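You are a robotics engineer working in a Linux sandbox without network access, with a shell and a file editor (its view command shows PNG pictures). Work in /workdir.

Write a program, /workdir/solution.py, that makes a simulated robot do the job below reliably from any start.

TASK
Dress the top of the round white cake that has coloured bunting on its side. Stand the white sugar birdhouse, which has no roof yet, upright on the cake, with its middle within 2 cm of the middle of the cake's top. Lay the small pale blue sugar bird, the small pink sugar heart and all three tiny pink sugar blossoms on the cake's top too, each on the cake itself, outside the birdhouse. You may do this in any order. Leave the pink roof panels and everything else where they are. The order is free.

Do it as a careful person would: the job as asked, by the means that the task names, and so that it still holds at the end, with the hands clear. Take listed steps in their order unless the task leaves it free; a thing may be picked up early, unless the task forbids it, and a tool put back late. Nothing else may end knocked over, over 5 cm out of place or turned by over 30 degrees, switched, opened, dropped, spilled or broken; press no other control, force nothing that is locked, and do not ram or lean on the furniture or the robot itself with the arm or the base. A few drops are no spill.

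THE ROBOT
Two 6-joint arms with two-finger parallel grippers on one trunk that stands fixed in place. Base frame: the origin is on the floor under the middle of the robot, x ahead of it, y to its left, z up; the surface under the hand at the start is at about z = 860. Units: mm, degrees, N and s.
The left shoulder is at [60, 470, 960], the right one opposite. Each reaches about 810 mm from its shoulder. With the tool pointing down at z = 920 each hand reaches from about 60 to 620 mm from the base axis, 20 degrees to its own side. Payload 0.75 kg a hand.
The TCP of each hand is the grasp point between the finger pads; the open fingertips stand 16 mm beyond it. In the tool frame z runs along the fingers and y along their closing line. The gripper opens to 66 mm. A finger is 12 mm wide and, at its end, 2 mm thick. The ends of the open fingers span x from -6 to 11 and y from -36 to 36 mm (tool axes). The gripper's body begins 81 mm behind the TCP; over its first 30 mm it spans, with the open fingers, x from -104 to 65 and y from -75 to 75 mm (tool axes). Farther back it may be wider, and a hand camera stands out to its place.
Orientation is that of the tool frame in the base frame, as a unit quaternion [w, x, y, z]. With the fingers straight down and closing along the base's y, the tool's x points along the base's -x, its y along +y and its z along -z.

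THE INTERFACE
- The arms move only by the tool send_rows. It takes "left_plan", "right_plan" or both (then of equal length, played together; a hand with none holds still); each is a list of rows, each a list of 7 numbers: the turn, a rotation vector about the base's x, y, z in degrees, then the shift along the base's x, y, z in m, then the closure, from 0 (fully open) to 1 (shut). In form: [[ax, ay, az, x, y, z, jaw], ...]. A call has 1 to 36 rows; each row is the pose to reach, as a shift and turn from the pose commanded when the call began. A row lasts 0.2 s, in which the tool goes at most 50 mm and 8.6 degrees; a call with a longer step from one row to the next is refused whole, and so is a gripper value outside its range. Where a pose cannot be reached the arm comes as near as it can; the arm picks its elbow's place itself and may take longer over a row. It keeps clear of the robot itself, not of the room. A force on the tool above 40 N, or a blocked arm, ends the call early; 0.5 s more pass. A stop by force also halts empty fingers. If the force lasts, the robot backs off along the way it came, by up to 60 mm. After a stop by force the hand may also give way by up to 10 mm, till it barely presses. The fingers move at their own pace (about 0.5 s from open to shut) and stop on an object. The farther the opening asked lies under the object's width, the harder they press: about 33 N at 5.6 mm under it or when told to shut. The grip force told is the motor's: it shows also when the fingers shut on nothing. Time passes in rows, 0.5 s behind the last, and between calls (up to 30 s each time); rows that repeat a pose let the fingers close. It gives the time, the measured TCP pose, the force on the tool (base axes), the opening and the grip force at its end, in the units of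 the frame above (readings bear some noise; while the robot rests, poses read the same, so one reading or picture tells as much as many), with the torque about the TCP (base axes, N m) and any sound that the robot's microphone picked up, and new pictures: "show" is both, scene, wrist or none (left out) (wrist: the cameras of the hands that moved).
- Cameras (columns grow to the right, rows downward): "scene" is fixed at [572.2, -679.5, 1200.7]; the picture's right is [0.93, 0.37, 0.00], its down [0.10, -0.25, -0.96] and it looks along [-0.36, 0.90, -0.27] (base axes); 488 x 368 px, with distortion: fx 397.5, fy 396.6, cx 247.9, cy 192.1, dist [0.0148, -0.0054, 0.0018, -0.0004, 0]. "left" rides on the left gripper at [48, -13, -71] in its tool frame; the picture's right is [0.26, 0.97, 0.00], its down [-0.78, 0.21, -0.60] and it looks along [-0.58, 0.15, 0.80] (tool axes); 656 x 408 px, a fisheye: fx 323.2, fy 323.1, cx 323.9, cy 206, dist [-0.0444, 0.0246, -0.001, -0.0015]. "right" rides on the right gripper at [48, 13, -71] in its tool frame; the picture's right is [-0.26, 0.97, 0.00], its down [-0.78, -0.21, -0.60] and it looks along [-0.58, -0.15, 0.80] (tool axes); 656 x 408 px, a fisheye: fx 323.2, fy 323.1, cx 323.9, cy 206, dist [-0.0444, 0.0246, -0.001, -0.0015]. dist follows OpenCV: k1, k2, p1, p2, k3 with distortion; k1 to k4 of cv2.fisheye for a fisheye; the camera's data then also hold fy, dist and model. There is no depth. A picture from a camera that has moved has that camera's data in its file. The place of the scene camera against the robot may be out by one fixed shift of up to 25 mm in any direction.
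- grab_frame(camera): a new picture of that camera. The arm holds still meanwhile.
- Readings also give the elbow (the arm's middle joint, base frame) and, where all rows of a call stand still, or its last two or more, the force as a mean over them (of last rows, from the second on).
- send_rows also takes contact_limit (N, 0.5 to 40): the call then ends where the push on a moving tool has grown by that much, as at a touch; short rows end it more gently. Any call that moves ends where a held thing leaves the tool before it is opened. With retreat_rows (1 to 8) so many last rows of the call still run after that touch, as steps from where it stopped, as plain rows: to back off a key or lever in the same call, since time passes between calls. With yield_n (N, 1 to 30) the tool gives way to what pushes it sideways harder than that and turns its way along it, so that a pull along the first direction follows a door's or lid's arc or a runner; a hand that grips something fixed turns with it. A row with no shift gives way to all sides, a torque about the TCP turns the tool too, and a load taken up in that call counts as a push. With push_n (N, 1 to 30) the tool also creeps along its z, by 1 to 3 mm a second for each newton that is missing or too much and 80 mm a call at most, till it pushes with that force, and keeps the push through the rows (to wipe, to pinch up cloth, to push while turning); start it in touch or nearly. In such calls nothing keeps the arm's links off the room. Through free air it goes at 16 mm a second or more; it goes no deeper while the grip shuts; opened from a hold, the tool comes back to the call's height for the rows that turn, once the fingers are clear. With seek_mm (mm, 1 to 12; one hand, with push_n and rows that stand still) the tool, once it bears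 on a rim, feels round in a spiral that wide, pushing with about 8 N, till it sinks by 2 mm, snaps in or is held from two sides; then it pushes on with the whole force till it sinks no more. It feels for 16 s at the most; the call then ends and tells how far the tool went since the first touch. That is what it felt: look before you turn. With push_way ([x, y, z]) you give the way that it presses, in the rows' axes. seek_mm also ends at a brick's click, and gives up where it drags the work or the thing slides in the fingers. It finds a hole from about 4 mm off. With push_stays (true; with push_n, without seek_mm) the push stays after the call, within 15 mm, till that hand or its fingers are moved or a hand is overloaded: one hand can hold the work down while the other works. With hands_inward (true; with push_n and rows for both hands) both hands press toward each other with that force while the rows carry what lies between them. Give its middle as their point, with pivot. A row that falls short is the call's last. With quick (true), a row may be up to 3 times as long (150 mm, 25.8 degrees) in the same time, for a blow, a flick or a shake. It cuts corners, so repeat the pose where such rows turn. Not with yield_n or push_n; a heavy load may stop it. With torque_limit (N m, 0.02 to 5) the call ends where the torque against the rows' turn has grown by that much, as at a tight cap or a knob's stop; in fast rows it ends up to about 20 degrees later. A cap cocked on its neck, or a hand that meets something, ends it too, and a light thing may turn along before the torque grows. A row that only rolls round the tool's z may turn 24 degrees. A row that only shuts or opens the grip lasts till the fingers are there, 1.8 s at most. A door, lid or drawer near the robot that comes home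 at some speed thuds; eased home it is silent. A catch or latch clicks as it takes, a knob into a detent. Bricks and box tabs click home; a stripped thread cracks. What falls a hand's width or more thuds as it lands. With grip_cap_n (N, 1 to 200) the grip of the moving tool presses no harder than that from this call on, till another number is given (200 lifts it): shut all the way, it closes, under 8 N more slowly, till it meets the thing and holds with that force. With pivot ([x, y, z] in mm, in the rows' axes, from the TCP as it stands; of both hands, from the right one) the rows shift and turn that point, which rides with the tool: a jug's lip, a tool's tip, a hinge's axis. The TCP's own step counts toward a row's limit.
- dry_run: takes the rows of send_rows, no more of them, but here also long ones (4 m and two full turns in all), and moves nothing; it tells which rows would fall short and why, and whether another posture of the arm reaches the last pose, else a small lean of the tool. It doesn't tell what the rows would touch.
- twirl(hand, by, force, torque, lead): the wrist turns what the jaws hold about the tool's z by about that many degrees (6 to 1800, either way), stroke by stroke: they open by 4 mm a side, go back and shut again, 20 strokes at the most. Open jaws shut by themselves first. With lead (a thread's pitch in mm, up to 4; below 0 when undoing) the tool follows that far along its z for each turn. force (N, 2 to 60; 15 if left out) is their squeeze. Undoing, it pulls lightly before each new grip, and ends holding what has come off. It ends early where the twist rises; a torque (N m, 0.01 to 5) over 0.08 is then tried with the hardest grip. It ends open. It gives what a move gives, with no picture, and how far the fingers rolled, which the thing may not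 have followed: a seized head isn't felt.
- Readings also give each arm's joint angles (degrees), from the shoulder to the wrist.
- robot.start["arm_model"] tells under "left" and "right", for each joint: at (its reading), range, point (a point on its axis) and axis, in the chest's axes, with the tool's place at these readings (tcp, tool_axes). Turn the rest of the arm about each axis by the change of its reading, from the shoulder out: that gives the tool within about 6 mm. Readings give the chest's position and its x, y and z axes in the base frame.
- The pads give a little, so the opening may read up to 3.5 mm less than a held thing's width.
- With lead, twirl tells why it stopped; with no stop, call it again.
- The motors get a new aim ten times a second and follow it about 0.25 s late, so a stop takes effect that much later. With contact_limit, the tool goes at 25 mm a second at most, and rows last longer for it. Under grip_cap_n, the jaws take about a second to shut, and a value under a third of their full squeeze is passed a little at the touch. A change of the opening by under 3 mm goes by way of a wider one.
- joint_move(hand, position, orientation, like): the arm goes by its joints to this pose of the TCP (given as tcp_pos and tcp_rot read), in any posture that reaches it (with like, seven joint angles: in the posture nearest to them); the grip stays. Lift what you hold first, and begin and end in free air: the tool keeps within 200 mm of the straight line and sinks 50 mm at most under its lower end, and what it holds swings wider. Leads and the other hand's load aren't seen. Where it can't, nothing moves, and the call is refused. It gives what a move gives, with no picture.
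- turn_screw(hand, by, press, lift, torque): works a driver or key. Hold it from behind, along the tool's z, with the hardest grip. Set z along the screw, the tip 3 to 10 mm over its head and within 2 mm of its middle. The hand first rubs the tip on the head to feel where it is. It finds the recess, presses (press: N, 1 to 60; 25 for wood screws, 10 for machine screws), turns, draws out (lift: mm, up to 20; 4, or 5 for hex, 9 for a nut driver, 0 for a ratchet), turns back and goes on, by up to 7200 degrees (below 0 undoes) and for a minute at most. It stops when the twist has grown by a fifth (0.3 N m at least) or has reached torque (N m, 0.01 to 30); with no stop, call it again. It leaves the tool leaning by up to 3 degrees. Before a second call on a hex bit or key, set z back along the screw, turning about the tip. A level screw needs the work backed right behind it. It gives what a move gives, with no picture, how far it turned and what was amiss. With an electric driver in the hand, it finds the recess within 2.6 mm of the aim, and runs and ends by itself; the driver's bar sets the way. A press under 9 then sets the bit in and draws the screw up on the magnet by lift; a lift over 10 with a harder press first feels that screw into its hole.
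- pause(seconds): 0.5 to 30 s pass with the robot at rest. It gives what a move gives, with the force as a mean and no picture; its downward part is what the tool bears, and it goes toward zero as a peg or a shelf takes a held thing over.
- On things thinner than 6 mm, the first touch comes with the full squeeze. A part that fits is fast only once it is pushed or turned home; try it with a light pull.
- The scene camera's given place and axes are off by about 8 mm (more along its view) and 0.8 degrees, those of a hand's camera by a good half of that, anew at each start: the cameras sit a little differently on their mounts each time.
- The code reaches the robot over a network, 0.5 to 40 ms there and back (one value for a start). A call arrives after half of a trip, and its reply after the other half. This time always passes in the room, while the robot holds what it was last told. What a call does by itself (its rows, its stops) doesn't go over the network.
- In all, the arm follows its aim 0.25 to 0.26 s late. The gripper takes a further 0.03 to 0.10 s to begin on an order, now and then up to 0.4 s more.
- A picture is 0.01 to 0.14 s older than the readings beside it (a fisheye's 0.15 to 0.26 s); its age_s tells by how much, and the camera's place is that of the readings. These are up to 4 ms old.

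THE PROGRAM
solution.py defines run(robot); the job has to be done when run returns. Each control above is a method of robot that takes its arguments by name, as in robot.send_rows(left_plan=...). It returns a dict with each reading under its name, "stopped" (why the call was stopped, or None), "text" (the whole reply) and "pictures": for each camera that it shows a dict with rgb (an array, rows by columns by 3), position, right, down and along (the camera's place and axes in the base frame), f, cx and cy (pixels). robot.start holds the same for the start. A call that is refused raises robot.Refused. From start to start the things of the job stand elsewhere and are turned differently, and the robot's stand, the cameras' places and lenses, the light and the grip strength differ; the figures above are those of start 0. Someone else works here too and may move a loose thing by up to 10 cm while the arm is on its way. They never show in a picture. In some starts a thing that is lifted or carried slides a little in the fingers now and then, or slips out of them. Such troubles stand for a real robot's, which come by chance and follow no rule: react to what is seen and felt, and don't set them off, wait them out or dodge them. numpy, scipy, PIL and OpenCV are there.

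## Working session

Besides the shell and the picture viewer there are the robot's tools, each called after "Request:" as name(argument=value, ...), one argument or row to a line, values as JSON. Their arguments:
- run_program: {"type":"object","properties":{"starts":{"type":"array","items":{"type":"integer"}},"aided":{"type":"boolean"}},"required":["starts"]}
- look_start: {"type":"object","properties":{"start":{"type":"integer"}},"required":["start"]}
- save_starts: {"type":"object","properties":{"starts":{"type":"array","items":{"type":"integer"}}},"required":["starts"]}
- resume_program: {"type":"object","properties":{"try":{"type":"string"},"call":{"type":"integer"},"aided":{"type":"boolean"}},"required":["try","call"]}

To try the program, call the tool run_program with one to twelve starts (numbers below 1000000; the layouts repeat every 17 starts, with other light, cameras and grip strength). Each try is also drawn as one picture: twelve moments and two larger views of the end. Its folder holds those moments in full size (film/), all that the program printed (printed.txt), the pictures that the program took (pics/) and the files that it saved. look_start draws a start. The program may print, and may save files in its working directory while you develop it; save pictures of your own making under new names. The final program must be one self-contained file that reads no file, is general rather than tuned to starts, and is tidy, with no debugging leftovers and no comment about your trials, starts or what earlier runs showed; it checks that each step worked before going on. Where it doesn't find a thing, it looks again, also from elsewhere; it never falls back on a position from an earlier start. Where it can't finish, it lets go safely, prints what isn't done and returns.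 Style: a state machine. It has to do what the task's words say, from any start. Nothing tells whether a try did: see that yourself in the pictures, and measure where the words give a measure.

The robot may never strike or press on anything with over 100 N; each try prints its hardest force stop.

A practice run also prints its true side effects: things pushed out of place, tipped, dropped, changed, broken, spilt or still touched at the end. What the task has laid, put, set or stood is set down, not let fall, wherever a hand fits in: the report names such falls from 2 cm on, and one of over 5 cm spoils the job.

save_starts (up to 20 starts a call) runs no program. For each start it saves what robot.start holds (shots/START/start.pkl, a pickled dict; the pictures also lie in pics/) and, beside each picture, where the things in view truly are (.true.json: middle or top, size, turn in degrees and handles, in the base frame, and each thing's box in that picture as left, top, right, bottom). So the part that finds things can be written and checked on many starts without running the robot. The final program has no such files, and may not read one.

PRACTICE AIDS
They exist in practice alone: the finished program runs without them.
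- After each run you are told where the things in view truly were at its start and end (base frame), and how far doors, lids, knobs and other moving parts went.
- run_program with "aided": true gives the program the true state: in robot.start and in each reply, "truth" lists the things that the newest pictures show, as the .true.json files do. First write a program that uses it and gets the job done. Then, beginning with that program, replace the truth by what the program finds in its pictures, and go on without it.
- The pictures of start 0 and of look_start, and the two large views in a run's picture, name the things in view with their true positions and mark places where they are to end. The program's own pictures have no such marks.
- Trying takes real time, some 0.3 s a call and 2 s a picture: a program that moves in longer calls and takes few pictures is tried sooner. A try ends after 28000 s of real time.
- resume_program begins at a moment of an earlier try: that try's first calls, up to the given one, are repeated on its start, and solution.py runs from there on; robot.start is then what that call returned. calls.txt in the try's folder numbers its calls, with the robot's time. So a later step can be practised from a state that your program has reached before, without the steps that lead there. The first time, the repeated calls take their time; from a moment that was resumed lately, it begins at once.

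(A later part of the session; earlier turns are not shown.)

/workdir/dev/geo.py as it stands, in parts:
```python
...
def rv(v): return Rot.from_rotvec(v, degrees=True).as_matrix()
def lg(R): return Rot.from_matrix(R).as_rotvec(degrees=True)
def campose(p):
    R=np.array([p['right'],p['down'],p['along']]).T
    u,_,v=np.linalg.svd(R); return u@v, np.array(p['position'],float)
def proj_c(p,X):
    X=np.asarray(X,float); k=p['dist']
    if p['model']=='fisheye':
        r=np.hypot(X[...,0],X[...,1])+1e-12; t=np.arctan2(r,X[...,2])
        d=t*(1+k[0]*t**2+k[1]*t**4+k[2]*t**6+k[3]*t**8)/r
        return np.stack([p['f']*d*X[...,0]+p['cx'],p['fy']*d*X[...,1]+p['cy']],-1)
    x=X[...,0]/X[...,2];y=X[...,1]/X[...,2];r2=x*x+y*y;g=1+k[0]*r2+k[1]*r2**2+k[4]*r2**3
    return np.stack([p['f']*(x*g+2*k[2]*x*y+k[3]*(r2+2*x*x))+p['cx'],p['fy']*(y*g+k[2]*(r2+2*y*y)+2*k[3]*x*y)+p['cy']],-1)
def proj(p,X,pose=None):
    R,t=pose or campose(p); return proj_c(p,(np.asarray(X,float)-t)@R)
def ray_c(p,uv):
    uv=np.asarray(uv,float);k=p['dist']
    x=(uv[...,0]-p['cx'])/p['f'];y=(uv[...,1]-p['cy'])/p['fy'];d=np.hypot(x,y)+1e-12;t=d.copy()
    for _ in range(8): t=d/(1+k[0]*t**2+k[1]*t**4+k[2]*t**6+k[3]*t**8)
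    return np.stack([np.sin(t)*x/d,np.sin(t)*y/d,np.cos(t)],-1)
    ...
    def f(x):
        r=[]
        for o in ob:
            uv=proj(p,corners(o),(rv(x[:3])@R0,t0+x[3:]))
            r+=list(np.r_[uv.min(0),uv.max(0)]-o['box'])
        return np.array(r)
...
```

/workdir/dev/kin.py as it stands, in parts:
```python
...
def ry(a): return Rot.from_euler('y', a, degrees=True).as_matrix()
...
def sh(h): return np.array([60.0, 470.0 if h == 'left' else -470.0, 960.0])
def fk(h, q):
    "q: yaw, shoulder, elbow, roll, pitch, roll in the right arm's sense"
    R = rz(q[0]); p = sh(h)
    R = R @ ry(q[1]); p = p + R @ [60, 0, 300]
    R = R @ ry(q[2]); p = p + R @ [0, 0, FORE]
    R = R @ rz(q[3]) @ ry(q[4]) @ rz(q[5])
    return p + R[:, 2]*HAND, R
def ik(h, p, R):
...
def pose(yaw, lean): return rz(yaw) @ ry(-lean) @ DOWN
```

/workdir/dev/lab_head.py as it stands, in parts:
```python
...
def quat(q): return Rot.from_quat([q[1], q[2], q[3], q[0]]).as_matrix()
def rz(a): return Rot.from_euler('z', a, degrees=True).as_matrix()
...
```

```bash
cd /workdir; ls runs; grep -c . runs/*/printed.txt; cut -c1-150 runs/004*/printed.txt | sed -n 8,30p
```

```text
002_start1
003_start1
004_start1
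004_start10
runs/003_start1/printed.txt:74
runs/004_start1/printed.txt:66
runs/004_start10/printed.txt:87
18.1 view right [ 368.19 -315.14 1035.86] err [-2.89 -2.46  6.24] [ 0.11  1.38 -0.09] F [-2.5, -0.6, 3.6] w 65.3 0.0 None
21.0 view right [ 344.3  -278.31 1065.01] err [-2.5  -3.49  2.09] [0.65 1.22 0.17] F [-8.0, -6.2, -8.8] w 65.3 0.1 None
23.3 view right [ 433.45 -191.44 1056.27] err [-2.45 -5.06  2.73] [ 0.16  1.48 -0.33] F [-15.9, -11.3, -9.7] w 65.3 0.1 None
26.9 view right [ 352.44  -70.21 1064.34] err [-0.54 -3.89  2.16] [0.47 0.17 0.09] F [-10.0, -18.1, -10.1] w 65.3 0.0 None
31.8 view right [ 432.6  -114.12 1073.37] err [-1.8  -1.88  1.73] [-0.73  1.93  0.23] F [-24.5, -16.7, -13.7] w 65.3 0.0 None
37.3 view right [ 425.69 -192.37 1050.46] err [-1.89 -4.03  2.54] [ 0.41 -0.39  0.33] F [-11.8, -12.9, -8.5] w 65.3 0.0 None
42.2 view right [ 369.34  -64.76 1088.58] err [ 0.36 -2.84  1.82] [-0.15  1.41 -0.21] F [-11.3, -13.8, -9.3] w 65.3 0.1 None
46.8 view right [ 403.16 -285.79 1085.22] err [ 2.64  1.99 -3.52] [-0.01  0.71  0.62] F [10.4, 6.9, 2.0] w 65.3 0.1 None
48.7 view right [ 367.56 -183.27 1102.83] err [-2.06 -2.43  2.97] [ 0.54 -0.33  0.18] F [-9.0, -12.8, -10.5] w 65.3 0.1 None
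52.9 view right [ 414.49 -266.13 1041.08] err [-2.99 -2.87  2.92] [0.44 1.61 0.08] F [-7.4, -3.7, -1.8] w 65.3 0.0 None
55.4 view right [ 252.02 -286.57 1114.74] err [ 3.58 -0.23  3.16] [-0.22  1.77 -0.39] F [10.2, 5.5, 6.7] w 65.3 0.0 None
58.5 view right [ 303.99  -32.13 1091.03] err [-0.89 -3.27  1.87] [-0.27  1.3   0.56] F [-11.3, -18.1, -13.0] w 65.3 0.0 None
60.0 view right [ 306.11  -94.57 1090.33] err [ 1.49  1.07 -7.93] [-1.31  2.62  0.51] F [13.3, 16.2, 8.2] w 65.3 0.0 None
63.2 view right [ 270.64 -174.66 1118.42] err [ 2.16  2.06 -2.32] [0.1  1.06 0.29] F [9.4, 11.7, 7.4] w 65.3 0.1 None
66.3 view right [ 236.61 -232.04 1121.1 ] err [1.69 0.14 2.3 ] [-0.35  1.88  0.04] F [8.6, 9.8, 5.9] w 65.3 0.0 None
70.9 view right [ 408.3  -103.67 1104.54] err [-1.   -2.33  1.96] [0.32 0.1  0.55] F [-9.4, -12.6, -7.3] w 65.3 0.0 None
73.8 view right [ 246.93 -277.65 1038.1 ] err [ 0.47 -1.35  3.4 ] [0.38 0.58 0.12] F [7.9, 10.2, 3.7] w 65.3 0.1 None
76.7 view right [ 343.72  -61.78 1089.65] err [-1.32 -3.12  2.05] [ 0.28  0.71 -0.13] F [-11.1, -17.2, -12.2] w 65.3 0.1 None
81.1 park right [ 220. -480. 1120.] err [ 1.2 -0.4  7.1] [ 1.26 -0.23  0.23] F [9.4, 1.1, 7.1] w 65.3 0.1 None
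82.4 jaw left [ 220.  480. 1120.] err [-0.8  1.6  3.3] [-0.8   0.    0.11] F [0.6, -0.5, 0.4] w 65.9 0.1 None
83.9 jaw left [ 220.  480. 1120.] err [-0.8  1.6  3.3] [-0.92  0.    0.11] F [2.0, -1.2, 2.6] w 49.9 0.1 None
85.5 jaw left [ 220.  480. 1120.] err [-0.8  1.5  3.2] [-0.92  0.    0.11] F [2.6, -2.3, 2.4] w 33.0 0.1 None
87.0 jaw left [ 220.  480. 1120.] err [-0.8  1.5  3.2] [-0.92 -0.11  0.11] F [2.3, -2.7, 2.3] w 17.2 0.1 None
```

```bash
cd /workdir; cat dev/lab_head.py dev/kin.py > dev/lab.py; cat > /tmp/t.py <<'E'
import sys; sys.path.insert(0,'/workdir/dev')
from lab import *
for run in ('004_start1','004_start10'):
  L=pickle.load(open(f'runs/{run}/log.pkl','rb'))
  for hh in ('right','left'):
    prev=None;D=[]
    for t,o,c in L[1:]:
        h=c['h']
        if h!=hh: continue
        qc=ik(h,c['p'],c['R']);qm=ik(h,np.array(o[h+'_tcp_pos']),quat(o[h+'_tcp_rot']))
        if prev is not None and t!='jaw':
            D.append(np.r_[qc-prev,qm-qc])
            if run=='004_start10' and h=='left' and len(D)<26: print(t,qc-prev,qm-qc)
        prev=qc
    D=np.array(D)
    for j in range(6):
        a=D[D[:,j]>2,6+j];b=D[D[:,j]<-2,6+j]
        print(run,hh,j,'pos',np.percentile(a,[10,50,90]),'neg',np.percentile(b,[10,50,90]))
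E
python3 /tmp/t.py
```

```text
004_start1 right 0 pos [-0.99 -0.48 -0.22] neg [-1.08 -0.6  -0.27]
004_start1 right 1 pos [-1.06 -0.18  0.86] neg [-0.35  0.82  1.68]
004_start1 right 2 pos [-1.69 -0.59 -0.49] neg [-1.78 -0.03  1.05]
004_start1 right 3 pos [0.81 1.06 1.23] neg [0.1  0.52 1.16]
004_start1 right 4 pos [-0.46  1.03  2.04] neg [-0.25  1.21  2.35]
004_start1 right 5 pos [-0.98 -0.6  -0.26] neg [-1.08 -0.28  0.2 ]
004_start1 left 0 pos [0.07 0.26 0.82] neg [-0.01  0.54  0.72]
004_start1 left 1 pos [-1.73 -0.86 -0.01] neg [0.02 0.78 1.47]
004_start1 left 2 pos [-1.34 -0.1   0.39] neg [-0.23  0.58  1.24]
004_start1 left 3 pos [-1.09 -0.55 -0.05] neg [-0.99 -0.64 -0.14]
004_start1 left 4 pos [-0.4   0.25  1.09] neg [-0.16  0.36  1.72]
004_start1 left 5 pos [-0.07  0.22  1.05] neg [-0.02  0.54  0.95]
004_start10 right 0 pos [-1.05 -0.49 -0.17] neg [-0.97 -0.43 -0.11]
004_start10 right 1 pos [-1.12 -0.3   0.58] neg [-0.18  1.02  2.07]
004_start10 right 2 pos [-1.68 -0.76 -0.27] neg [-1.31  0.22  1.2 ]
004_start10 right 3 pos [0.67 0.95 1.18] neg [0.09 0.49 1.29]
004_start10 right 4 pos [-0.41  0.37  2.09] neg [-0.29  0.95  2.04]
004_start10 right 5 pos [-1.13 -0.49 -0.29] neg [-0.47 -0.13  0.26]
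view [-48.58  27.23 -17.9    0.    -9.34 -48.58] [ 0.33 -0.81  0.38 -0.16  0.43  0.31]
view [  0.04  19.73 -25.18   7.24 -10.86  21.26] [ 0.14 -0.8   0.84 -0.73  0.24  0.47]
low [  0.     1.48  27.97   1.43 -29.18  -4.26] [ 0.25 -1.22  0.58 -0.83  0.09  1.16]
low [ 0.    3.08  4.72  0.95 -7.7  -1.56] [ 0.24 -1.23  0.75 -0.88 -0.08  1.14]
up [  0.    -4.56 -32.69  -2.37  36.88   5.82] [ 0.13  0.02  1.07 -0.48 -0.51  0.25]
view [ -4.36  -7.25  22.12  -1.93   0.72 -58.71] [-0.09  1.08 -0.25  0.53  0.29  0.24]
low [  0.     2.78  12.3    0.28 -15.01  -1.46] [-0.16 -0.97 -0.05  0.34  0.61 -0.05]
low [ 0.    3.16  4.96  0.34 -8.09 -0.88] [-0.25 -1.13  0.26  0.35  0.46 -0.07]
up [  0.    -5.94 -17.26  -0.62  23.1    2.34] [-0.35  0.86  0.74  0.87  0.04 -0.57]
view [-15.46  13.17 -18.19   5.92  -4.78  35.16] [ 0.06 -1.03  1.48 -0.05 -0.35 -0.36]
view [  4.33 -17.72  19.45  -6.35   0.01  18.07] [ 0.01  1.11 -0.22 -0.37 -0.09  0.21]
low [  0.     3.32  16.66   0.6  -19.9   -1.89] [ 0.18 -1.34  0.38 -0.67  0.09  0.88]
low [ 0.    3.43  4.95  0.53 -8.34 -0.99] [ 0.16 -1.55  0.77 -0.61 -0.01  0.77]
up [  0.    -6.75 -21.61  -1.14  28.24   2.88] [ 0.09  0.93  0.76 -0.37 -0.25  0.26]
view [32.73 -1.19 -5.06 -8.83  5.98 52.77] [ 0.43 -0.36 -0.12 -0.84  0.88  0.32]
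low [  0.     3.03  23.53  -0.56 -26.49   2.02] [ 0.71 -0.87 -0.36 -1.19  1.35  1.06]
low [ 0.    3.5   4.98 -0.46 -8.45  0.84] [ 0.76 -1.02 -0.13 -1.3   1.29  1.33]
up [  0.    -6.54 -28.5    1.02  34.94  -2.85] [ 0.59  1.11 -0.12 -1.15  0.81  0.74]
view [-27.12  24.49 -22.83  -0.13   1.8   12.57] [ 0.6  -0.32  0.22 -0.96  0.83  0.23]
view [  1.22 -27.43  22.17  17.56  -0.24 -86.19] [ 0.1   0.93 -0.16 -0.56 -0.29  0.64]
low [  0.     3.13  28.88   2.45 -31.02  -8.37] [ 0.1  -1.61  0.27 -0.58  0.39  0.7 ]
low [ 0.    3.84  4.89  1.84 -8.35 -3.13] [ 0.09 -1.79  0.65 -0.5   0.11  0.78]
up [  0.    -6.97 -33.77  -4.29  39.38  11.49] [ 0.03 -0.12  0.55 -0.25 -0.28  0.4 ]
view [ 16.19  20.17 -25.98  -7.48   7.6   18.33] [ 0.17 -0.57  0.45 -0.58 -0.14  0.06]
low [  0.    -0.27  31.51   0.54 -31.07  -3.41] [ 0.26 -0.97  0.65 -0.49 -0.03  0.68]
004_start10 left 0 pos [-0.04  0.21  0.68] neg [-0.    0.51  0.65]
004_start10 left 1 pos [-1.69 -1.02 -0.21] neg [0.01 0.84 1.67]
004_start10 left 2 pos [-0.69  0.18  0.88] neg [-0.21  0.45  1.22]
004_start10 left 3 pos [-1.13 -0.58  0.01] neg [-0.87 -0.56 -0.04]
004_start10 left 4 pos [-0.53  0.04  1.38] neg [-0.4   0.26  1.44]
004_start10 left 5 pos [-0.36  0.24  0.6 ] neg [0.23 0.64 0.91]
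```

```bash
cd /workdir; cat > /tmp/t.py <<'E'
import sys; sys.path.insert(0,'/workdir/dev')
from geo import *
L=pickle.load(open('runs/004_start10/log.pkl','rb'))
V=[(t,o,c) for t,o,c in L[1:] if t in('view','low') and c['h']=='left']
ims=[o['pictures']['left']['rgb'][...,::-1] for t,o,c in V]
print([(i,t,c['p'].round()) for i,(t,o,c) in enumerate(V) if t=='low'])
sel=[i for i,(t,o,c) in enumerate(V) if t=='low'][:14]
sel=[sel[k] for k in (1,3,5,7,8,9)]
cv2.imwrite('/tmp/a.png',np.vstack([np.hstack([ims[i] for i in sel[r*2:r*2+2]]) for r in range(3)]))
E
python3 /tmp/t.py
```

```text
[(2, 'low', array([407., 159., 960.])), (3, 'low', array([407., 159., 915.])), (5, 'low', array([322., 193., 960.])), (6, 'low', array([322., 193., 915.])), (9, 'low', array([265., 143., 960.])), (10, 'low', array([265., 143., 915.])), (12, 'low', array([388., 282., 960.])), (13, 'low', array([388., 282., 915.])), (16, 'low', array([315., 203., 960.])), (17, 'low', array([315., 203., 915.])), (19, 'low', array([435., 209., 960.])), (20, 'low', array([435., 209., 915.])), (22, 'low', array([251., 177., 960.])), (23, 'low', array([251., 177., 915.])), (26, 'low', array([335., 322., 960.])), (27, 'low', array([335., 322., 915.])), (30, 'low', array([435., 138., 960.])), (31, 'low', array([435., 138., 915.])), (33, 'low', array([432., 163., 960.])), (34, 'low', array([432., 163., 915.])), (36, 'low', array([312., 330., 960.])), (37, 'low', array([312., 330., 915.])), (39, 'low', array([448., 219., 960.])), (40, 'low', array([448., 219., 915.]))]
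```

View /tmp/a.png

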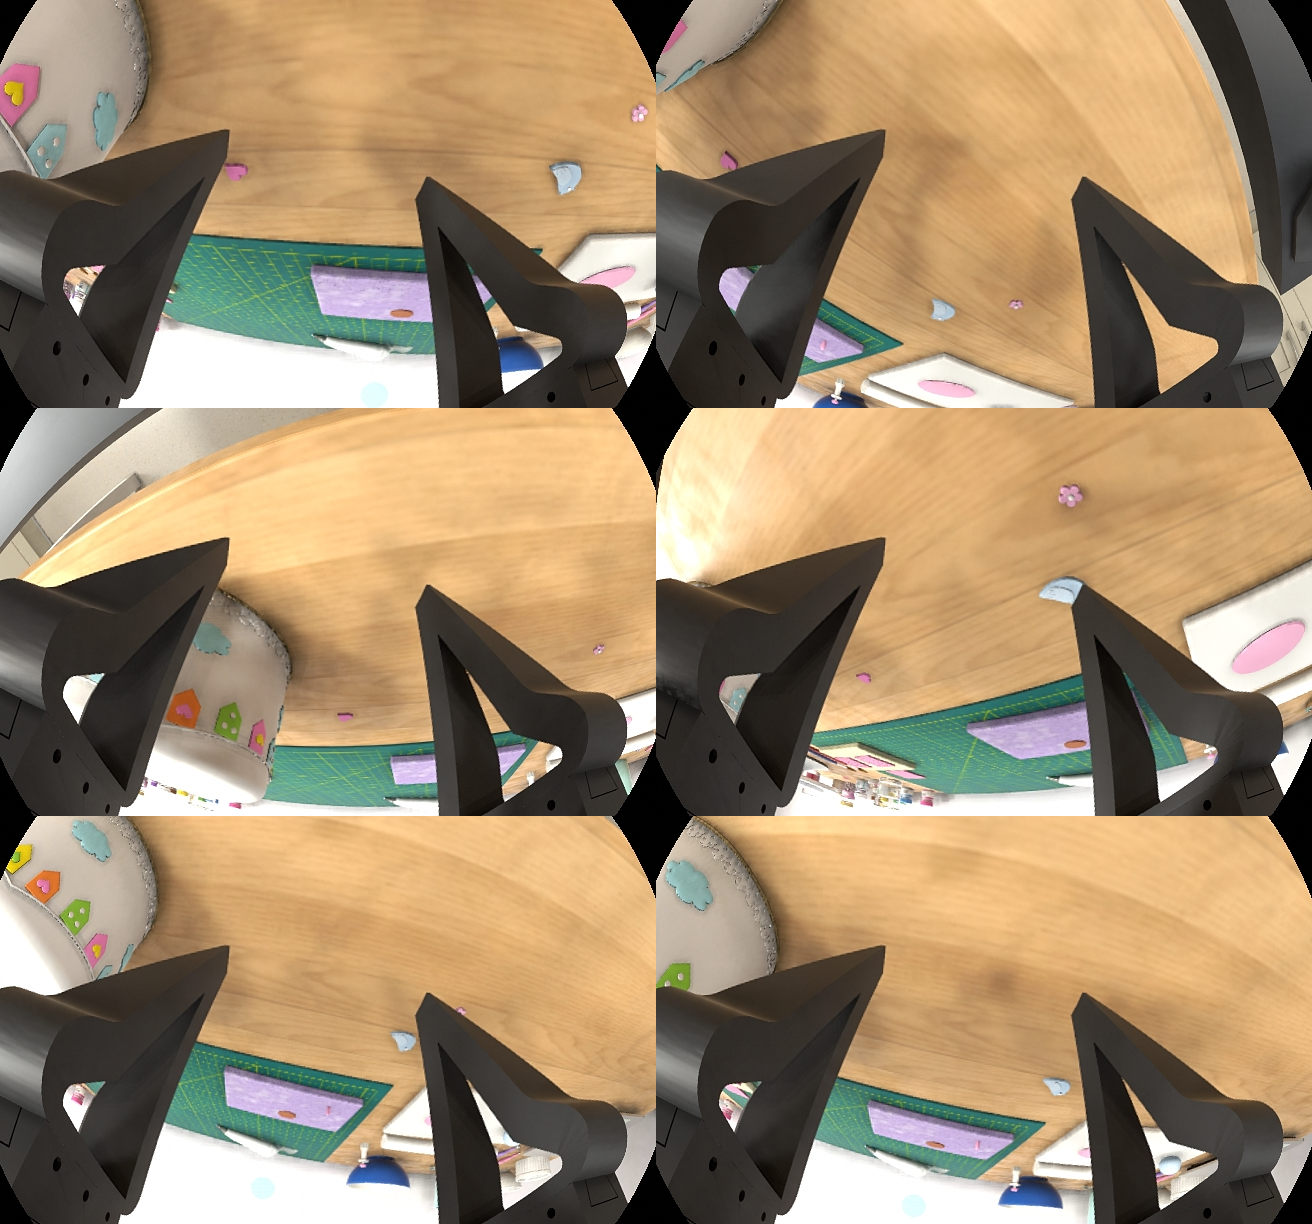

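```bash
cd /workdir; cat > dev/ba.py <<'E'
import sys; sys.path.insert(0,'/workdir/dev')
from geo import *
from scipy.sparse import lil_matrix
X0,X1,Y0,Y1=195,860,-620,620
def table_mask(p):
    rgb=cv2.GaussianBlur(p['rgb'],(0,0),1).astype(np.float32); r,g,b=rgb[...,0],rgb[...,1],rgb[...,2]
    wood=(r>90)&(r>g)&(g>b*1.08)&(r>b*1.2)
    mat=(g>r*1.15)&(g>45)
    mat=cv2.morphologyEx(mat.astype(np.uint8),cv2.MORPH_CLOSE,np.ones((5,5)))>0
    wood=cv2.morphologyEx(wood.astype(np.uint8),cv2.MORPH_OPEN,np.ones((7,7)))>0
    return wood,mat
def flat(p,pose,res=1.0):
    wood,mat=table_mask(p)
    wood=cv2.erode(wood.astype(np.uint8),np.ones((5,5)));mat=cv2.erode(mat.astype(np.uint8),np.ones((5,5)))
    g=np.log(p['rgb'].astype(np.float32).sum(-1)+20)
    X,Y=np.meshgrid(np.arange(X0,X1,res),np.arange(Y0,Y1,res),indexing='ij')
    P=np.stack([X,Y,np.full_like(X,860)],-1)
    uv=proj(p,P,pose).astype(np.float32)
    d=np.linalg.norm(P-pose[1],axis=-1); h=pose[1][2]-860
    good=(d*d/h/323<2.6)
    o=cv2.remap(g,uv[...,0],uv[...,1],cv2.INTER_CUBIC)
    m=(cv2.remap(wood|mat,uv[...,0],uv[...,1],cv2.INTER_NEAREST)>0)&good
    m=m.astype(np.float32)
    bl=lambda s:cv2.GaussianBlur(o*m,(0,0),s/res)/(cv2.GaussianBlur(m,(0,0),s/res)+1e-6)
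    return (bl(1.0)-bl(5))*m,m
def match(A,B,rad,half=20,stride=30,thr=0.6):
    a,ma=A;b,mb=B;out=[]
    both=cv2.blur(ma*mb,(2*half+1,2*half+1))
    for i in range(half+rad,a.shape[0]-half-rad,stride):
        for j in range(half+rad,a.shape[1]-half-rad,stride):
            if both[i,j]<0.9: continue
            r=cv2.matchTemplate(b[i-half-rad:i+half+rad+1,j-half-rad:j+half+rad+1],a[i-half:i+half+1,j-half:j+half+1],cv2.TM_CCOEFF_NORMED)
            _,v,_,(x,y)=cv2.minMaxLoc(r)
            if v<thr or min(x,y)<1 or max(x,y)>=2*rad: continue
            gx=(r[y,x+1]-r[y,x-1])/2;gy=(r[y+1,x]-r[y-1,x])/2
            H=-np.array([[r[y+1,x]+r[y-1,x]-2*v,(r[y+1,x+1]+r[y-1,x-1]-r[y+1,x-1]-r[y-1,x+1])/4],[0,r[y,x+1]+r[y,x-1]-2*v]]);H[1,0]=H[0,1]
            w,V=np.linalg.eigh(H)
            if w[0]<=1e-4: continue
            d=np.linalg.solve(H,[gy,gx])
            if abs(d).max()>1.5: continue
            W=V@np.diag(np.sqrt(np.minimum(w/(1.02-v),1)))@V.T
            out.append((i,j,i+y-rad+d[0],j+x-rad+d[1],*W.ravel()))
    return np.array(out).reshape(-1,8)
def skew(v):
    z=np.zeros(v.shape[:-1]);return np.stack([np.stack([z,-v[...,2],v[...,1]],-1),np.stack([v[...,2],z,-v[...,0]],-1),np.stack([-v[...,1],v[...,0],z],-1)],-2)
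def hit(R,t,ray,z):
    d=np.einsum('nij,nj->ni',R,ray);s=(z-t[:,2])/d[:,2];P=t+s[:,None]*d
    M=np.zeros((len(d),2,3));M[:,0,0]=M[:,1,1]=1;M[:,:,2]=-d[:,:2]/d[:,2:]
    return P[:,:2],np.concatenate([-M@skew(P-t)*np.pi/180,M],-1)
def solve(poses,prior,M,anch,scale,it=12,sp=(4,8)):
    n=len(poses);R=np.array([p[0] for p in poses]);t=np.array([p[1] for p in poses])
    I,J,ra,rb,W,z=M
    for _ in range(it):
        H=np.zeros((n,n,6,6));g=np.zeros((n,6))
        Pa,Ja=hit(R[I],t[I],ra,z);Pb,Jb=hit(R[J],t[J],rb,z)
        r=np.einsum('nij,nj->ni',W,Pa-Pb);e=np.linalg.norm(r,axis=1);w=1/(1+(e/scale)**2)/0.5**2
        Ja=W@Ja;Jb=-W@Jb
        for a,A in((I,Ja),(J,Jb)):
            np.add.at(g,a,np.einsum('n,nij,ni->nj',w,A,r))
            for b,B in((I,Ja),(J,Jb)): np.add.at(H,(a,b),np.einsum('n,nij,nik->njk',w,A,B))
        for k in range(n):
            q=np.array([1/sp[0]**2]*3+[1/sp[1]**2]*3);H[k,k]+=np.diag(q);g[k]+=q*np.r_[lg(R[k]@prior[k][0].T),t[k]-prior[k][1]]
        if anch is not None:
            K,ray,P=anch;Pa,Ja=hit(R[K],t[K],ray,P[:,2]);r2=Pa-P[:,:2];w=4/(1+((r2**2).sum(1))/scale**2/4)*3
            np.add.at(g,K,np.einsum('n,nij,ni->nj',w,Ja,r2));np.add.at(H,(K,K),np.einsum('n,nij,nik->njk',w,Ja,Ja))
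        d=-np.linalg.solve(H.transpose(0,2,1,3).reshape(6*n,6*n),g.ravel()).reshape(n,6)
        R=rv(d[:,:3])@R;t=t+d[:,3:]
    return list(zip(R,t)),e,(r2 if anch is not None else None)
def run_ba(pics,things):
    prior=[campose(p) for p in pics];poses=list(prior);n=len(pics)
    K=[];ray=[];P=[]
    for k,(p,T) in enumerate(zip(pics,things)):
        for o in T:
            if 'box' in o and o['name'] in('sugar blossom','sugar heart'):
                b=o['box'];K.append(k);ray.append(ray_c(p,[(b[0]+b[2])/2,(b[1]+b[3])/2]));P.append(o['centre'])
    anch=(np.array(K),np.array(ray),np.array(P)) if K else None
    for res,rad,scale in((2.0,16,4),(2.0,5,1.5),(1.0,4,0.6)):
        F=[flat(p,q,res) for p,q in zip(pics,poses)]
        I=[];J=[];ra=[];rb=[];W=[];Z=[]
        S=np.array([f[1][::8,::8].ravel() for f in F]);O=S@S.T
        pairs={(min(i,j),max(i,j)) for i in range(n) for j in list(np.argsort(-O[i])[:9])+[min(i+1,n-1),(i*7+3)%n] if i!=j}
        for i,j in pairs:
            m=match(F[i],F[j],rad,int(26/res),int(32/res))
            if len(m)==0: continue
            for k,c,out in((i,0,ra),(j,2,rb)):
                Q=np.c_[X0+m[:,c]*res,Y0+m[:,c+1]*res,np.full(len(m),860)];out.append((Q-poses[k][1])@poses[k][0])
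            uv=proj_c(pics[i],ra[-1]).round().astype(int);c=pics[i]['rgb'][uv[:,1].clip(0,407),uv[:,0].clip(0,655)].astype(int)
            Z.append(np.where(c[:,1]>c[:,0],863,860));I+=[i]*len(m);J+=[j]*len(m);W.append(m[:,4:].reshape(-1,2,2))
        M=(np.array(I),np.array(J),np.vstack(ra),np.vstack(rb),np.vstack(W),np.concatenate(Z))
        poses,e,r2=solve(poses,prior,M,anch,scale,it=20)
        print(res,rad,len(I),np.percentile(e,[50,75,90]),None if r2 is None else np.percentile(abs(r2),[50,90]),flush=True)
    cnt=np.bincount(M[0][e<.6],minlength=n)+np.bincount(M[1][e<.6],minlength=n)
    return poses,cnt
if __name__=='__main__':
    run=sys.argv[1]
    L=pickle.load(open(f'runs/{run}/log.pkl','rb'))
    V=[(t,o,c) for t,o,c in L[1:] if t in('view','low')]
    pics=[o['pictures'][c['h']] for t,o,c in V]
    poses,cnt=run_ba(pics,[o['truth'] for t,o,c in V])
    pickle.dump((poses,cnt),open(f'runs/{run}/ba.pkl','wb'))
E
python3 - <<'E'
import pickle
L=pickle.load(open('/workdir/runs/004_start1/log.pkl','rb'))
print([ (o['name'],o.get('box')) for o in L[10][1]['truth']], L[10][1]['pictures']['right'].keys())
E
time python3 dev/ba.py 004_start1
```

```text
[('sugar bird', None), ('display cake top', None), ('sugar blossom', None), ('sugar blossom', None), ('sugar blossom', None), ('sugar heart', None), ('sugar birdhouse', None), ('sugar roof panel', None), ('drying pad', None), ('sugar roof panel', None), ('display cake', None), ('dusting brush', None), ('glue brush', None), ('sugar base plate', None), ('display board', None), ('turntable plate', None)] dict_keys(['position', 'right', 'down', 'along', 'f', 'cx', 'cy', 'fy', 'dist', 'model', 'age_s', 'rgb'])
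2.0 16 5816 [0.21 0.35 0.69] None
2.0 5 1347 [0.34 0.6  1.12] None
1.0 4 6414 [0.08 0.14 0.21] None
real	0m34.297s
user	0m32.555s
sys	0m2.621s
```

```bash
cd /workdir; python3 dev/ba.py 004_start10; cat > /tmp/t.py <<'E'
import sys; sys.path.insert(0,'/workdir/dev')
from geo import *
import lab
run='004_start1'
L=pickle.load(open(f'runs/{run}/log.pkl','rb'))
V=[(t,o,c) for t,o,c in L[1:] if t in('view','low')]
poses,cnt=pickle.load(open(f'runs/{run}/ba.pkl','rb'))
for (t,o,c),(R,p),n in zip(V,poses,cnt):
    h=c['h'];R0,p0=campose(o['pictures'][h]);tcp=np.array(o[h+'_tcp_pos']);Rt=quat(o[h+'_tcp_rot'])
    q=lab.ik(h,tcp,Rt);A=lab.rz(q[0])
    tt=p+R@R0.T@(tcp-p0)
    print(h[0],n,q.round(0),'rot(arm)',A.T@lg(R@R0.T),'dtcp(arm)',A.T@(tt-tcp))
E
python3 /tmp/t.py
```

```text
2.0 16 8359 [0.17 0.28 0.56] None
2.0 5 770 [0.31 0.54 0.87] None
1.0 4 9163 [0.09 0.15 0.25] None
r 268 [45. -9. 92.  0. 97. 45.] rot(arm) [-0.83 -2.65  0.79] dtcp(arm) [ 2.89  1.57 -4.59]
r 192 [ 22.  -4.  98.   7.  85. -77.] rot(arm) [ 0.23 -2.5   0.59] dtcp(arm) [-1.    2.75 -5.12]
r 331 [33. -4. 93.  1. 91. -9.] rot(arm) [-0.36 -2.84  0.71] dtcp(arm) [ 2.7   2.91 -5.01]
r 298 [ 34.  18.  66.   6.  93. -48.] rot(arm) [ 0.04 -2.75  0.55] dtcp(arm) [ 2.47  5.09 -5.27]
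r 337 [55. 26. 53. -4. 98. 48.] rot(arm) [-1.01 -2.43  0.9 ] dtcp(arm) [ 6.64  3.16 -4.36]
r 184 [ 35.  35.  37.  23. 106. -78.] rot(arm) [ 0.32 -2.5  -0.1 ] dtcp(arm) [-1.08  9.19 -4.1 ]
r 250 [ 45.  11.  80. -19.  79.  64.] rot(arm) [-0.96 -2.09  1.47] dtcp(arm) [ 5.36 -1.57 -1.99]
r 235 [ 48.  27.  46.  11.  99. -46.] rot(arm) [-0.08 -2.65  0.28] dtcp(arm) [ 4.04 10.02 -2.67]
r 206 [ 35.  -2.  91. -13.  79.  45.] rot(arm) [-1.02 -2.46  1.12] dtcp(arm) [ 4.89 -2.36 -1.28]
r 308 [ 51.   5.  77. -16.  89.  63.] rot(arm) [-1.17 -2.15  1.22] dtcp(arm) [ 4.66 -0.98 -1.54]
r 176 [ 28.   8.  83.   4.  87. -51.] rot(arm) [ 0.03 -2.66  0.46] dtcp(arm) [ 1.56  3.45 -5.07]
r 189 [ 35. -18.  99.  11.  97. -66.] rot(arm) [ 0.18 -2.48  0.39] dtcp(arm) [-1.2   7.   -1.89]
r 122 [ 56.  20.  59.  13.  88. -40.] rot(arm) [-0.24 -2.65  0.22] dtcp(arm) [ 6.04 11.49 -0.87]
r 104 [ 48.  11.  74.  19.  86. -57.] rot(arm) [-0.16 -2.65  0.02] dtcp(arm) [ 3.16 11.71 -1.52]
r 380 [56. -6. 87. -2. 87. 13.] rot(arm) [-0.79 -2.73  0.78] dtcp(arm) [ 6.87  6.16 -0.63]
r 188 [ 41. -17.  98.  19.  92. -63.] rot(arm) [ 0.15 -2.57  0.07] dtcp(arm) [ 0.03  9.37 -0.57]
r 301 [ 52.  23.  51. -14.  94.  49.] rot(arm) [-1.26 -2.28  1.  ] dtcp(arm) [ 6.77  0.76 -1.25]
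r 277 [ 47. -21. 116.  -2.  80.  21.] rot(arm) [-0.79 -2.79  0.88] dtcp(arm) [ 4.4   3.52 -3.4 ]
r 294 [57. 18. 61. -5. 86. 21.] rot(arm) [-1.   -2.59  0.8 ] dtcp(arm) [ 8.53  5.71 -1.15]
l 449 [-45. -10.  93.  -0.  97. -45.] rot(arm) [-0.75 -1.94  4.06] dtcp(arm) [0.58 3.45 2.95]
l 473 [-45.  10.  68.   6.  86. -23.] rot(arm) [-1.84 -2.2   3.72] dtcp(arm) [5.22 1.93 6.3 ]
l 398 [-50.   5.  89.   6.  87. -83.] rot(arm) [-0.6  -2.53  3.83] dtcp(arm) [-1.02  2.31  3.16]
l 168 [-65.  16.  73.  11.  81. -47.] rot(arm) [-1.45 -2.86  3.57] dtcp(arm) [ 6.05 -0.22  6.16]
l 345 [-60.  -0.  90.   4.  81. -29.] rot(arm) [-1.4  -2.45  3.76] dtcp(arm) [ 5.07 -0.65  5.35]
l 300 [-27.  -2.  85.  -5.  89.  24.] rot(arm) [-1.11 -1.17  4.09] dtcp(arm) [ 5.96 -0.29  3.42]
l 193 [-27.   0. 108.  -6.  63.  27.] rot(arm) [-1.1  -1.16  4.03] dtcp(arm) [ 6.12 -1.19  1.63]
l 164 [-27.   4. 114.  -6.  54.  28.] rot(arm) [-1.   -1.28  3.97] dtcp(arm) [ 6.01 -1.65  0.57]
l 198 [-54.  22.  63.  -5.  91.  36.] rot(arm) [-1.01 -1.29  4.12] dtcp(arm) [ 8.79 -6.67  3.48]
l 705 [-54.  -4.  85.  13.  89. -50.] rot(arm) [-1.38 -3.01  3.44] dtcp(arm) [2.08 3.13 6.36]
l 324 [-37.  14.  60.   6.  96. -31.] rot(arm) [-1.27 -2.22  3.78] dtcp(arm) [4.15 4.17 4.69]
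l 148 [-37.  14.  91.   6.  66. -34.] rot(arm) [-1.33 -2.19  3.72] dtcp(arm) [5.39 2.2  2.39]
l 17 [-37.  17.  96.   6.  58. -35.] rot(arm) [-1.24 -2.92  2.95] dtcp(arm) [ 5.88  3.1  -0.86]
l 59 [-50.  -4.  99. -11.  83.  66.] rot(arm) [-1.12 -0.55  3.99] dtcp(arm) [ 4.28 -7.61  5.86]
l 322 [-41.  28.  52. -15.  89.  48.] rot(arm) [-1.37 -0.52  4.12] dtcp(arm) [ 7.82 -6.5   4.55]
l 514 [-32. -15. 101.   6.  85. -34.] rot(arm) [-1.28 -2.2   3.72] dtcp(arm) [2.34 5.29 4.01]
l 210 [-32. -13. 123.   7.  60. -37.] rot(arm) [-1.45 -2.21  3.62] dtcp(arm) [2.63 3.89 2.08]
l 110 [-32.  -9. 128.   8.  50. -39.] rot(arm) [-1.5  -2.24  3.55] dtcp(arm) [2.74 3.53 1.43]
l 140 [-42.   2.  78. -19.  89.  55.] rot(arm) [-1.38 -0.24  4.08] dtcp(arm) [ 5.45 -6.99  5.22]
l 246 [-40.  26.  48.  -4.  99.  20.] rot(arm) [-1.17 -1.36  4.1 ] dtcp(arm) [ 7.83 -2.86  3.34]
l 331 [-40.  26.  58.   1.  97. -65.] rot(arm) [-0.59 -2.08  4.01] dtcp(arm) [1.83 3.51 2.16]
l 361 [-37. -17. 111.  12.  81. -65.] rot(arm) [-1.03 -2.72  3.5 ] dtcp(arm) [-0.96  5.69  3.44]
l 242 [-37. -16. 125.  13.  64. -69.] rot(arm) [-1.21 -2.76  3.43] dtcp(arm) [-0.49  4.17  2.17]
l 167 [-37. -11. 131.  15.  54. -72.] rot(arm) [-1.28 -2.75  3.39] dtcp(arm) [-0.25  3.5   1.13]
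l 550 [-33.  20.  63.   0.  97. -42.] rot(arm) [-0.66 -1.82  4.04] dtcp(arm) [3.47 4.21 1.7 ]
l 196 [-33.  21.  80.   0.  78. -42.] rot(arm) [-0.74 -1.77  3.98] dtcp(arm) [4.05 3.53 0.19]
l 22 [-33.  23.  85.   0.  71. -42.] rot(arm) [-1.5  -1.85  3.33] dtcp(arm) [ 3.98  4.7  -1.25]
l 187 [-46.  16.  67.  -5.  97.  61.] rot(arm) [-0.52 -1.2   4.14] dtcp(arm) [ 6.14 -7.6   1.69]
l 455 [-47.   8.  74.   5.  81. -19.] rot(arm) [-1.86 -2.23  3.64] dtcp(arm) [6.2  1.33 6.41]
```

```bash
cd /workdir; cat > dev/fitkin.py <<'E'
import sys; sys.path.insert(0,'/workdir/dev')
from geo import *
import lab
def chain(h,q):
    R=lab.rz(q[0]);p=lab.sh(h);ax=[np.array([0,0,1.])];pt=[p]
    ax.append(R[:,1]);pt.append(p);R=R@lab.ry(q[1]);p=p+R@[60,0,300]
    ax.append(R[:,1]);pt.append(p);R=R@lab.ry(q[2]);p=p+R@[0,0,300]
    ax.append(R[:,2]);pt.append(p);R=R@lab.rz(q[3]);ax.append(R[:,1]);pt.append(p);R=R@lab.ry(q[4]);ax.append(R[:,2]);pt.append(p);R=R@lab.rz(q[5])
    return np.array(ax),np.array(pt),p+R[:,2]*lab.HAND,R
def grav(h,q):
    ax,pt,p,R=chain(h,q)
    coms=[((pt[1]+pt[2])/2*0.6+0.4*pt[2],0.8,1),(pt[2]*.45+pt[3]*.55,0.75,2),(p-R[:,2]*105-R[:,0]*15,0.8,5)]
    return np.array([sum(m*9.81e-3*np.cross(c-pt[j],[0,0,-1])@ax[j] for c,m,k in coms if k>=j) for j in range(6)])
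for run in sys.argv[1:]:
    L=pickle.load(open(f'runs/{run}/log.pkl','rb'))
    V=[(t,o,c) for t,o,c in L[1:] if t in('view','low')]
    poses,cnt=pickle.load(open(f'runs/{run}/ba.pkl','rb'))
    D=[]
    for (t,o,c),(R,p),n in zip(V,poses,cnt):
        if n<100: continue
        h=c['h'];R0,p0=campose(o['pictures'][h]);tcp=np.array(o[h+'_tcp_pos']);Rt=quat(o[h+'_tcp_rot'])
        q=lab.ik(h,tcp,Rt);D.append((h,q,grav(h,q),Rt.T@R0,Rt.T@(p0-tcp),R,p,R0,p0))
    for name,use in (('off+mount',[0]*6+[]),('+sag',[0,1,1,1,1,1])):
        def f(x,raw=False):
            r=[]
            for h,q,g,Rm,pm,R,p,R0,p0 in D:
                a=x[4:22] if h=='right' else x[22:40]
                pp,RR=lab.fk(h,q+a[:6]+a[6:12]*g*use)
                Rc=RR@rv(a[12:15])@Rm;pc=pp+RR@(pm+a[15:18])
                G=lab.rz(x[2]);o=np.array([350,0,860]);pw=G@(p-o)*(1+x[3]/100)+o+[x[0],x[1],0]
                r.append(np.r_[lg(G@R@Rc.T)*5,pw-pc])
            r=np.array(r)
            return r if raw else np.r_[r.ravel(),x*0.1]
        s=least_squares(f,np.zeros(40));r=f(s.x,True)
        print(run,name,'gauge',s.x[:4],'rms',r.std(0)/[5,5,5,1,1,1])
        for a in (s.x[4:22],s.x[22:]): print('    off',a[:6],'sag',a[6:12],'mount',a[12:])
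E
python3 dev/fitkin.py 004_start1 004_start10
```

```text
004_start1 off+mount gauge [ 7.14  2.16  0.3  -1.31] rms [0.1  0.06 0.1  0.38 0.49 0.79]
    off [ 0.32  0.33 -0.51 -0.43 -2.01  0.59] sag [ 0.  0.  0.  0. -0. -0.] mount [ 0.03 -0.59 -1.36 -3.33  0.18  9.64]
    off [ 0.27 -0.24  0.1  -0.31 -1.7  -1.98] sag [ 0. -0.  0.  0. -0.  0.] mount [ 0.3   0.13 -2.07 -6.89  1.    2.91]
004_start1 +sag gauge [ 7.05  2.4   0.35 -1.28] rms [0.09 0.07 0.1  0.32 0.46 0.73]
    off [ 0.34  0.41 -0.32 -0.43 -2.02  0.65] sag [-0.   -0.01 -0.07  0.4   0.56  0.37] mount [ 0.01 -0.7  -1.46 -3.58  0.11  9.68]
    off [ 0.3  -0.49  1.42 -0.32 -1.69 -1.92] sag [ 0.    0.03 -0.37 -0.66 -0.19 -1.42] mount [ 0.26  0.28 -2.17 -6.41  0.89  3.26]
004_start10 off+mount gauge [-1.56 -4.69  0.2   1.69] rms [0.07 0.07 0.08 0.44 0.53 0.68]
    off [ 0.33 -0.34  0.31 -2.48 -0.21 -0.29] sag [ 0.  0. -0.  0.  0.  0.] mount [ 0.1  -0.09  0.73  2.37 -0.31 -0.65]
    off [ 0.32 -0.24  0.36 -2.67 -2.42  0.71] sag [-0. -0.  0.  0. -0.  0.] mount [ 0.13 -0.58  2.01  5.46  0.63 -5.05]
004_start10 +sag gauge [-1.51 -4.45  0.23  1.68] rms [0.07 0.08 0.07 0.41 0.47 0.65]
    off [ 0.34 -0.19  1.89 -2.48 -0.29 -0.36] sag [-0.   -0.02 -0.45  0.35  0.87  0.51] mount [ 0.1  -0.19  0.76  2.12 -0.28 -0.57]
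    off [ 0.35 -0.37  0.58 -2.67 -2.38  0.72] sag [ 0.    0.02 -0.06 -0.47 -0.47 -0.89] mount [ 0.12 -0.47  1.98  5.76  0.53 -4.86]
```

```bash
cd /workdir; cat > /tmp/t.py <<'E'
import sys; sys.path.insert(0,'/workdir/dev')
from geo import *
L=pickle.load(open('runs/004_start10/log.pkl','rb'))
V=[(t,o,c) for t,o,c in L[1:] if t in('jaw',)]
ims=[]
for t,o,c in [V[k] for k in (0,2,5,7)]:
    im=o['pictures'][c['h']]['rgb'][100:280,170:490,::-1].astype(np.float32)/255
    im=(im**0.5*255).astype(np.uint8)
    ims.append(cv2.resize(im,None,fx=2.6,fy=2.6,interpolation=cv2.INTER_CUBIC))
cv2.imwrite('/tmp/a.png',np.vstack([np.hstack(ims[r*2:r*2+2]) for r in range(2)]))
im=cv2.imread('shots/3/pics/000_scene.png')[0:190,40:380]
im2=cv2.imread('shots/6/pics/000_scene.png')[0:190,130:330]
im=np.hstack([im,im2])
cv2.imwrite('/tmp/b.png',cv2.resize(((im/255)**.6*255).astype(np.uint8),None,fx=3,fy=3,interpolation=cv2.INTER_CUBIC))
E
python3 /tmp/t.py
```

```text
(no output)
```

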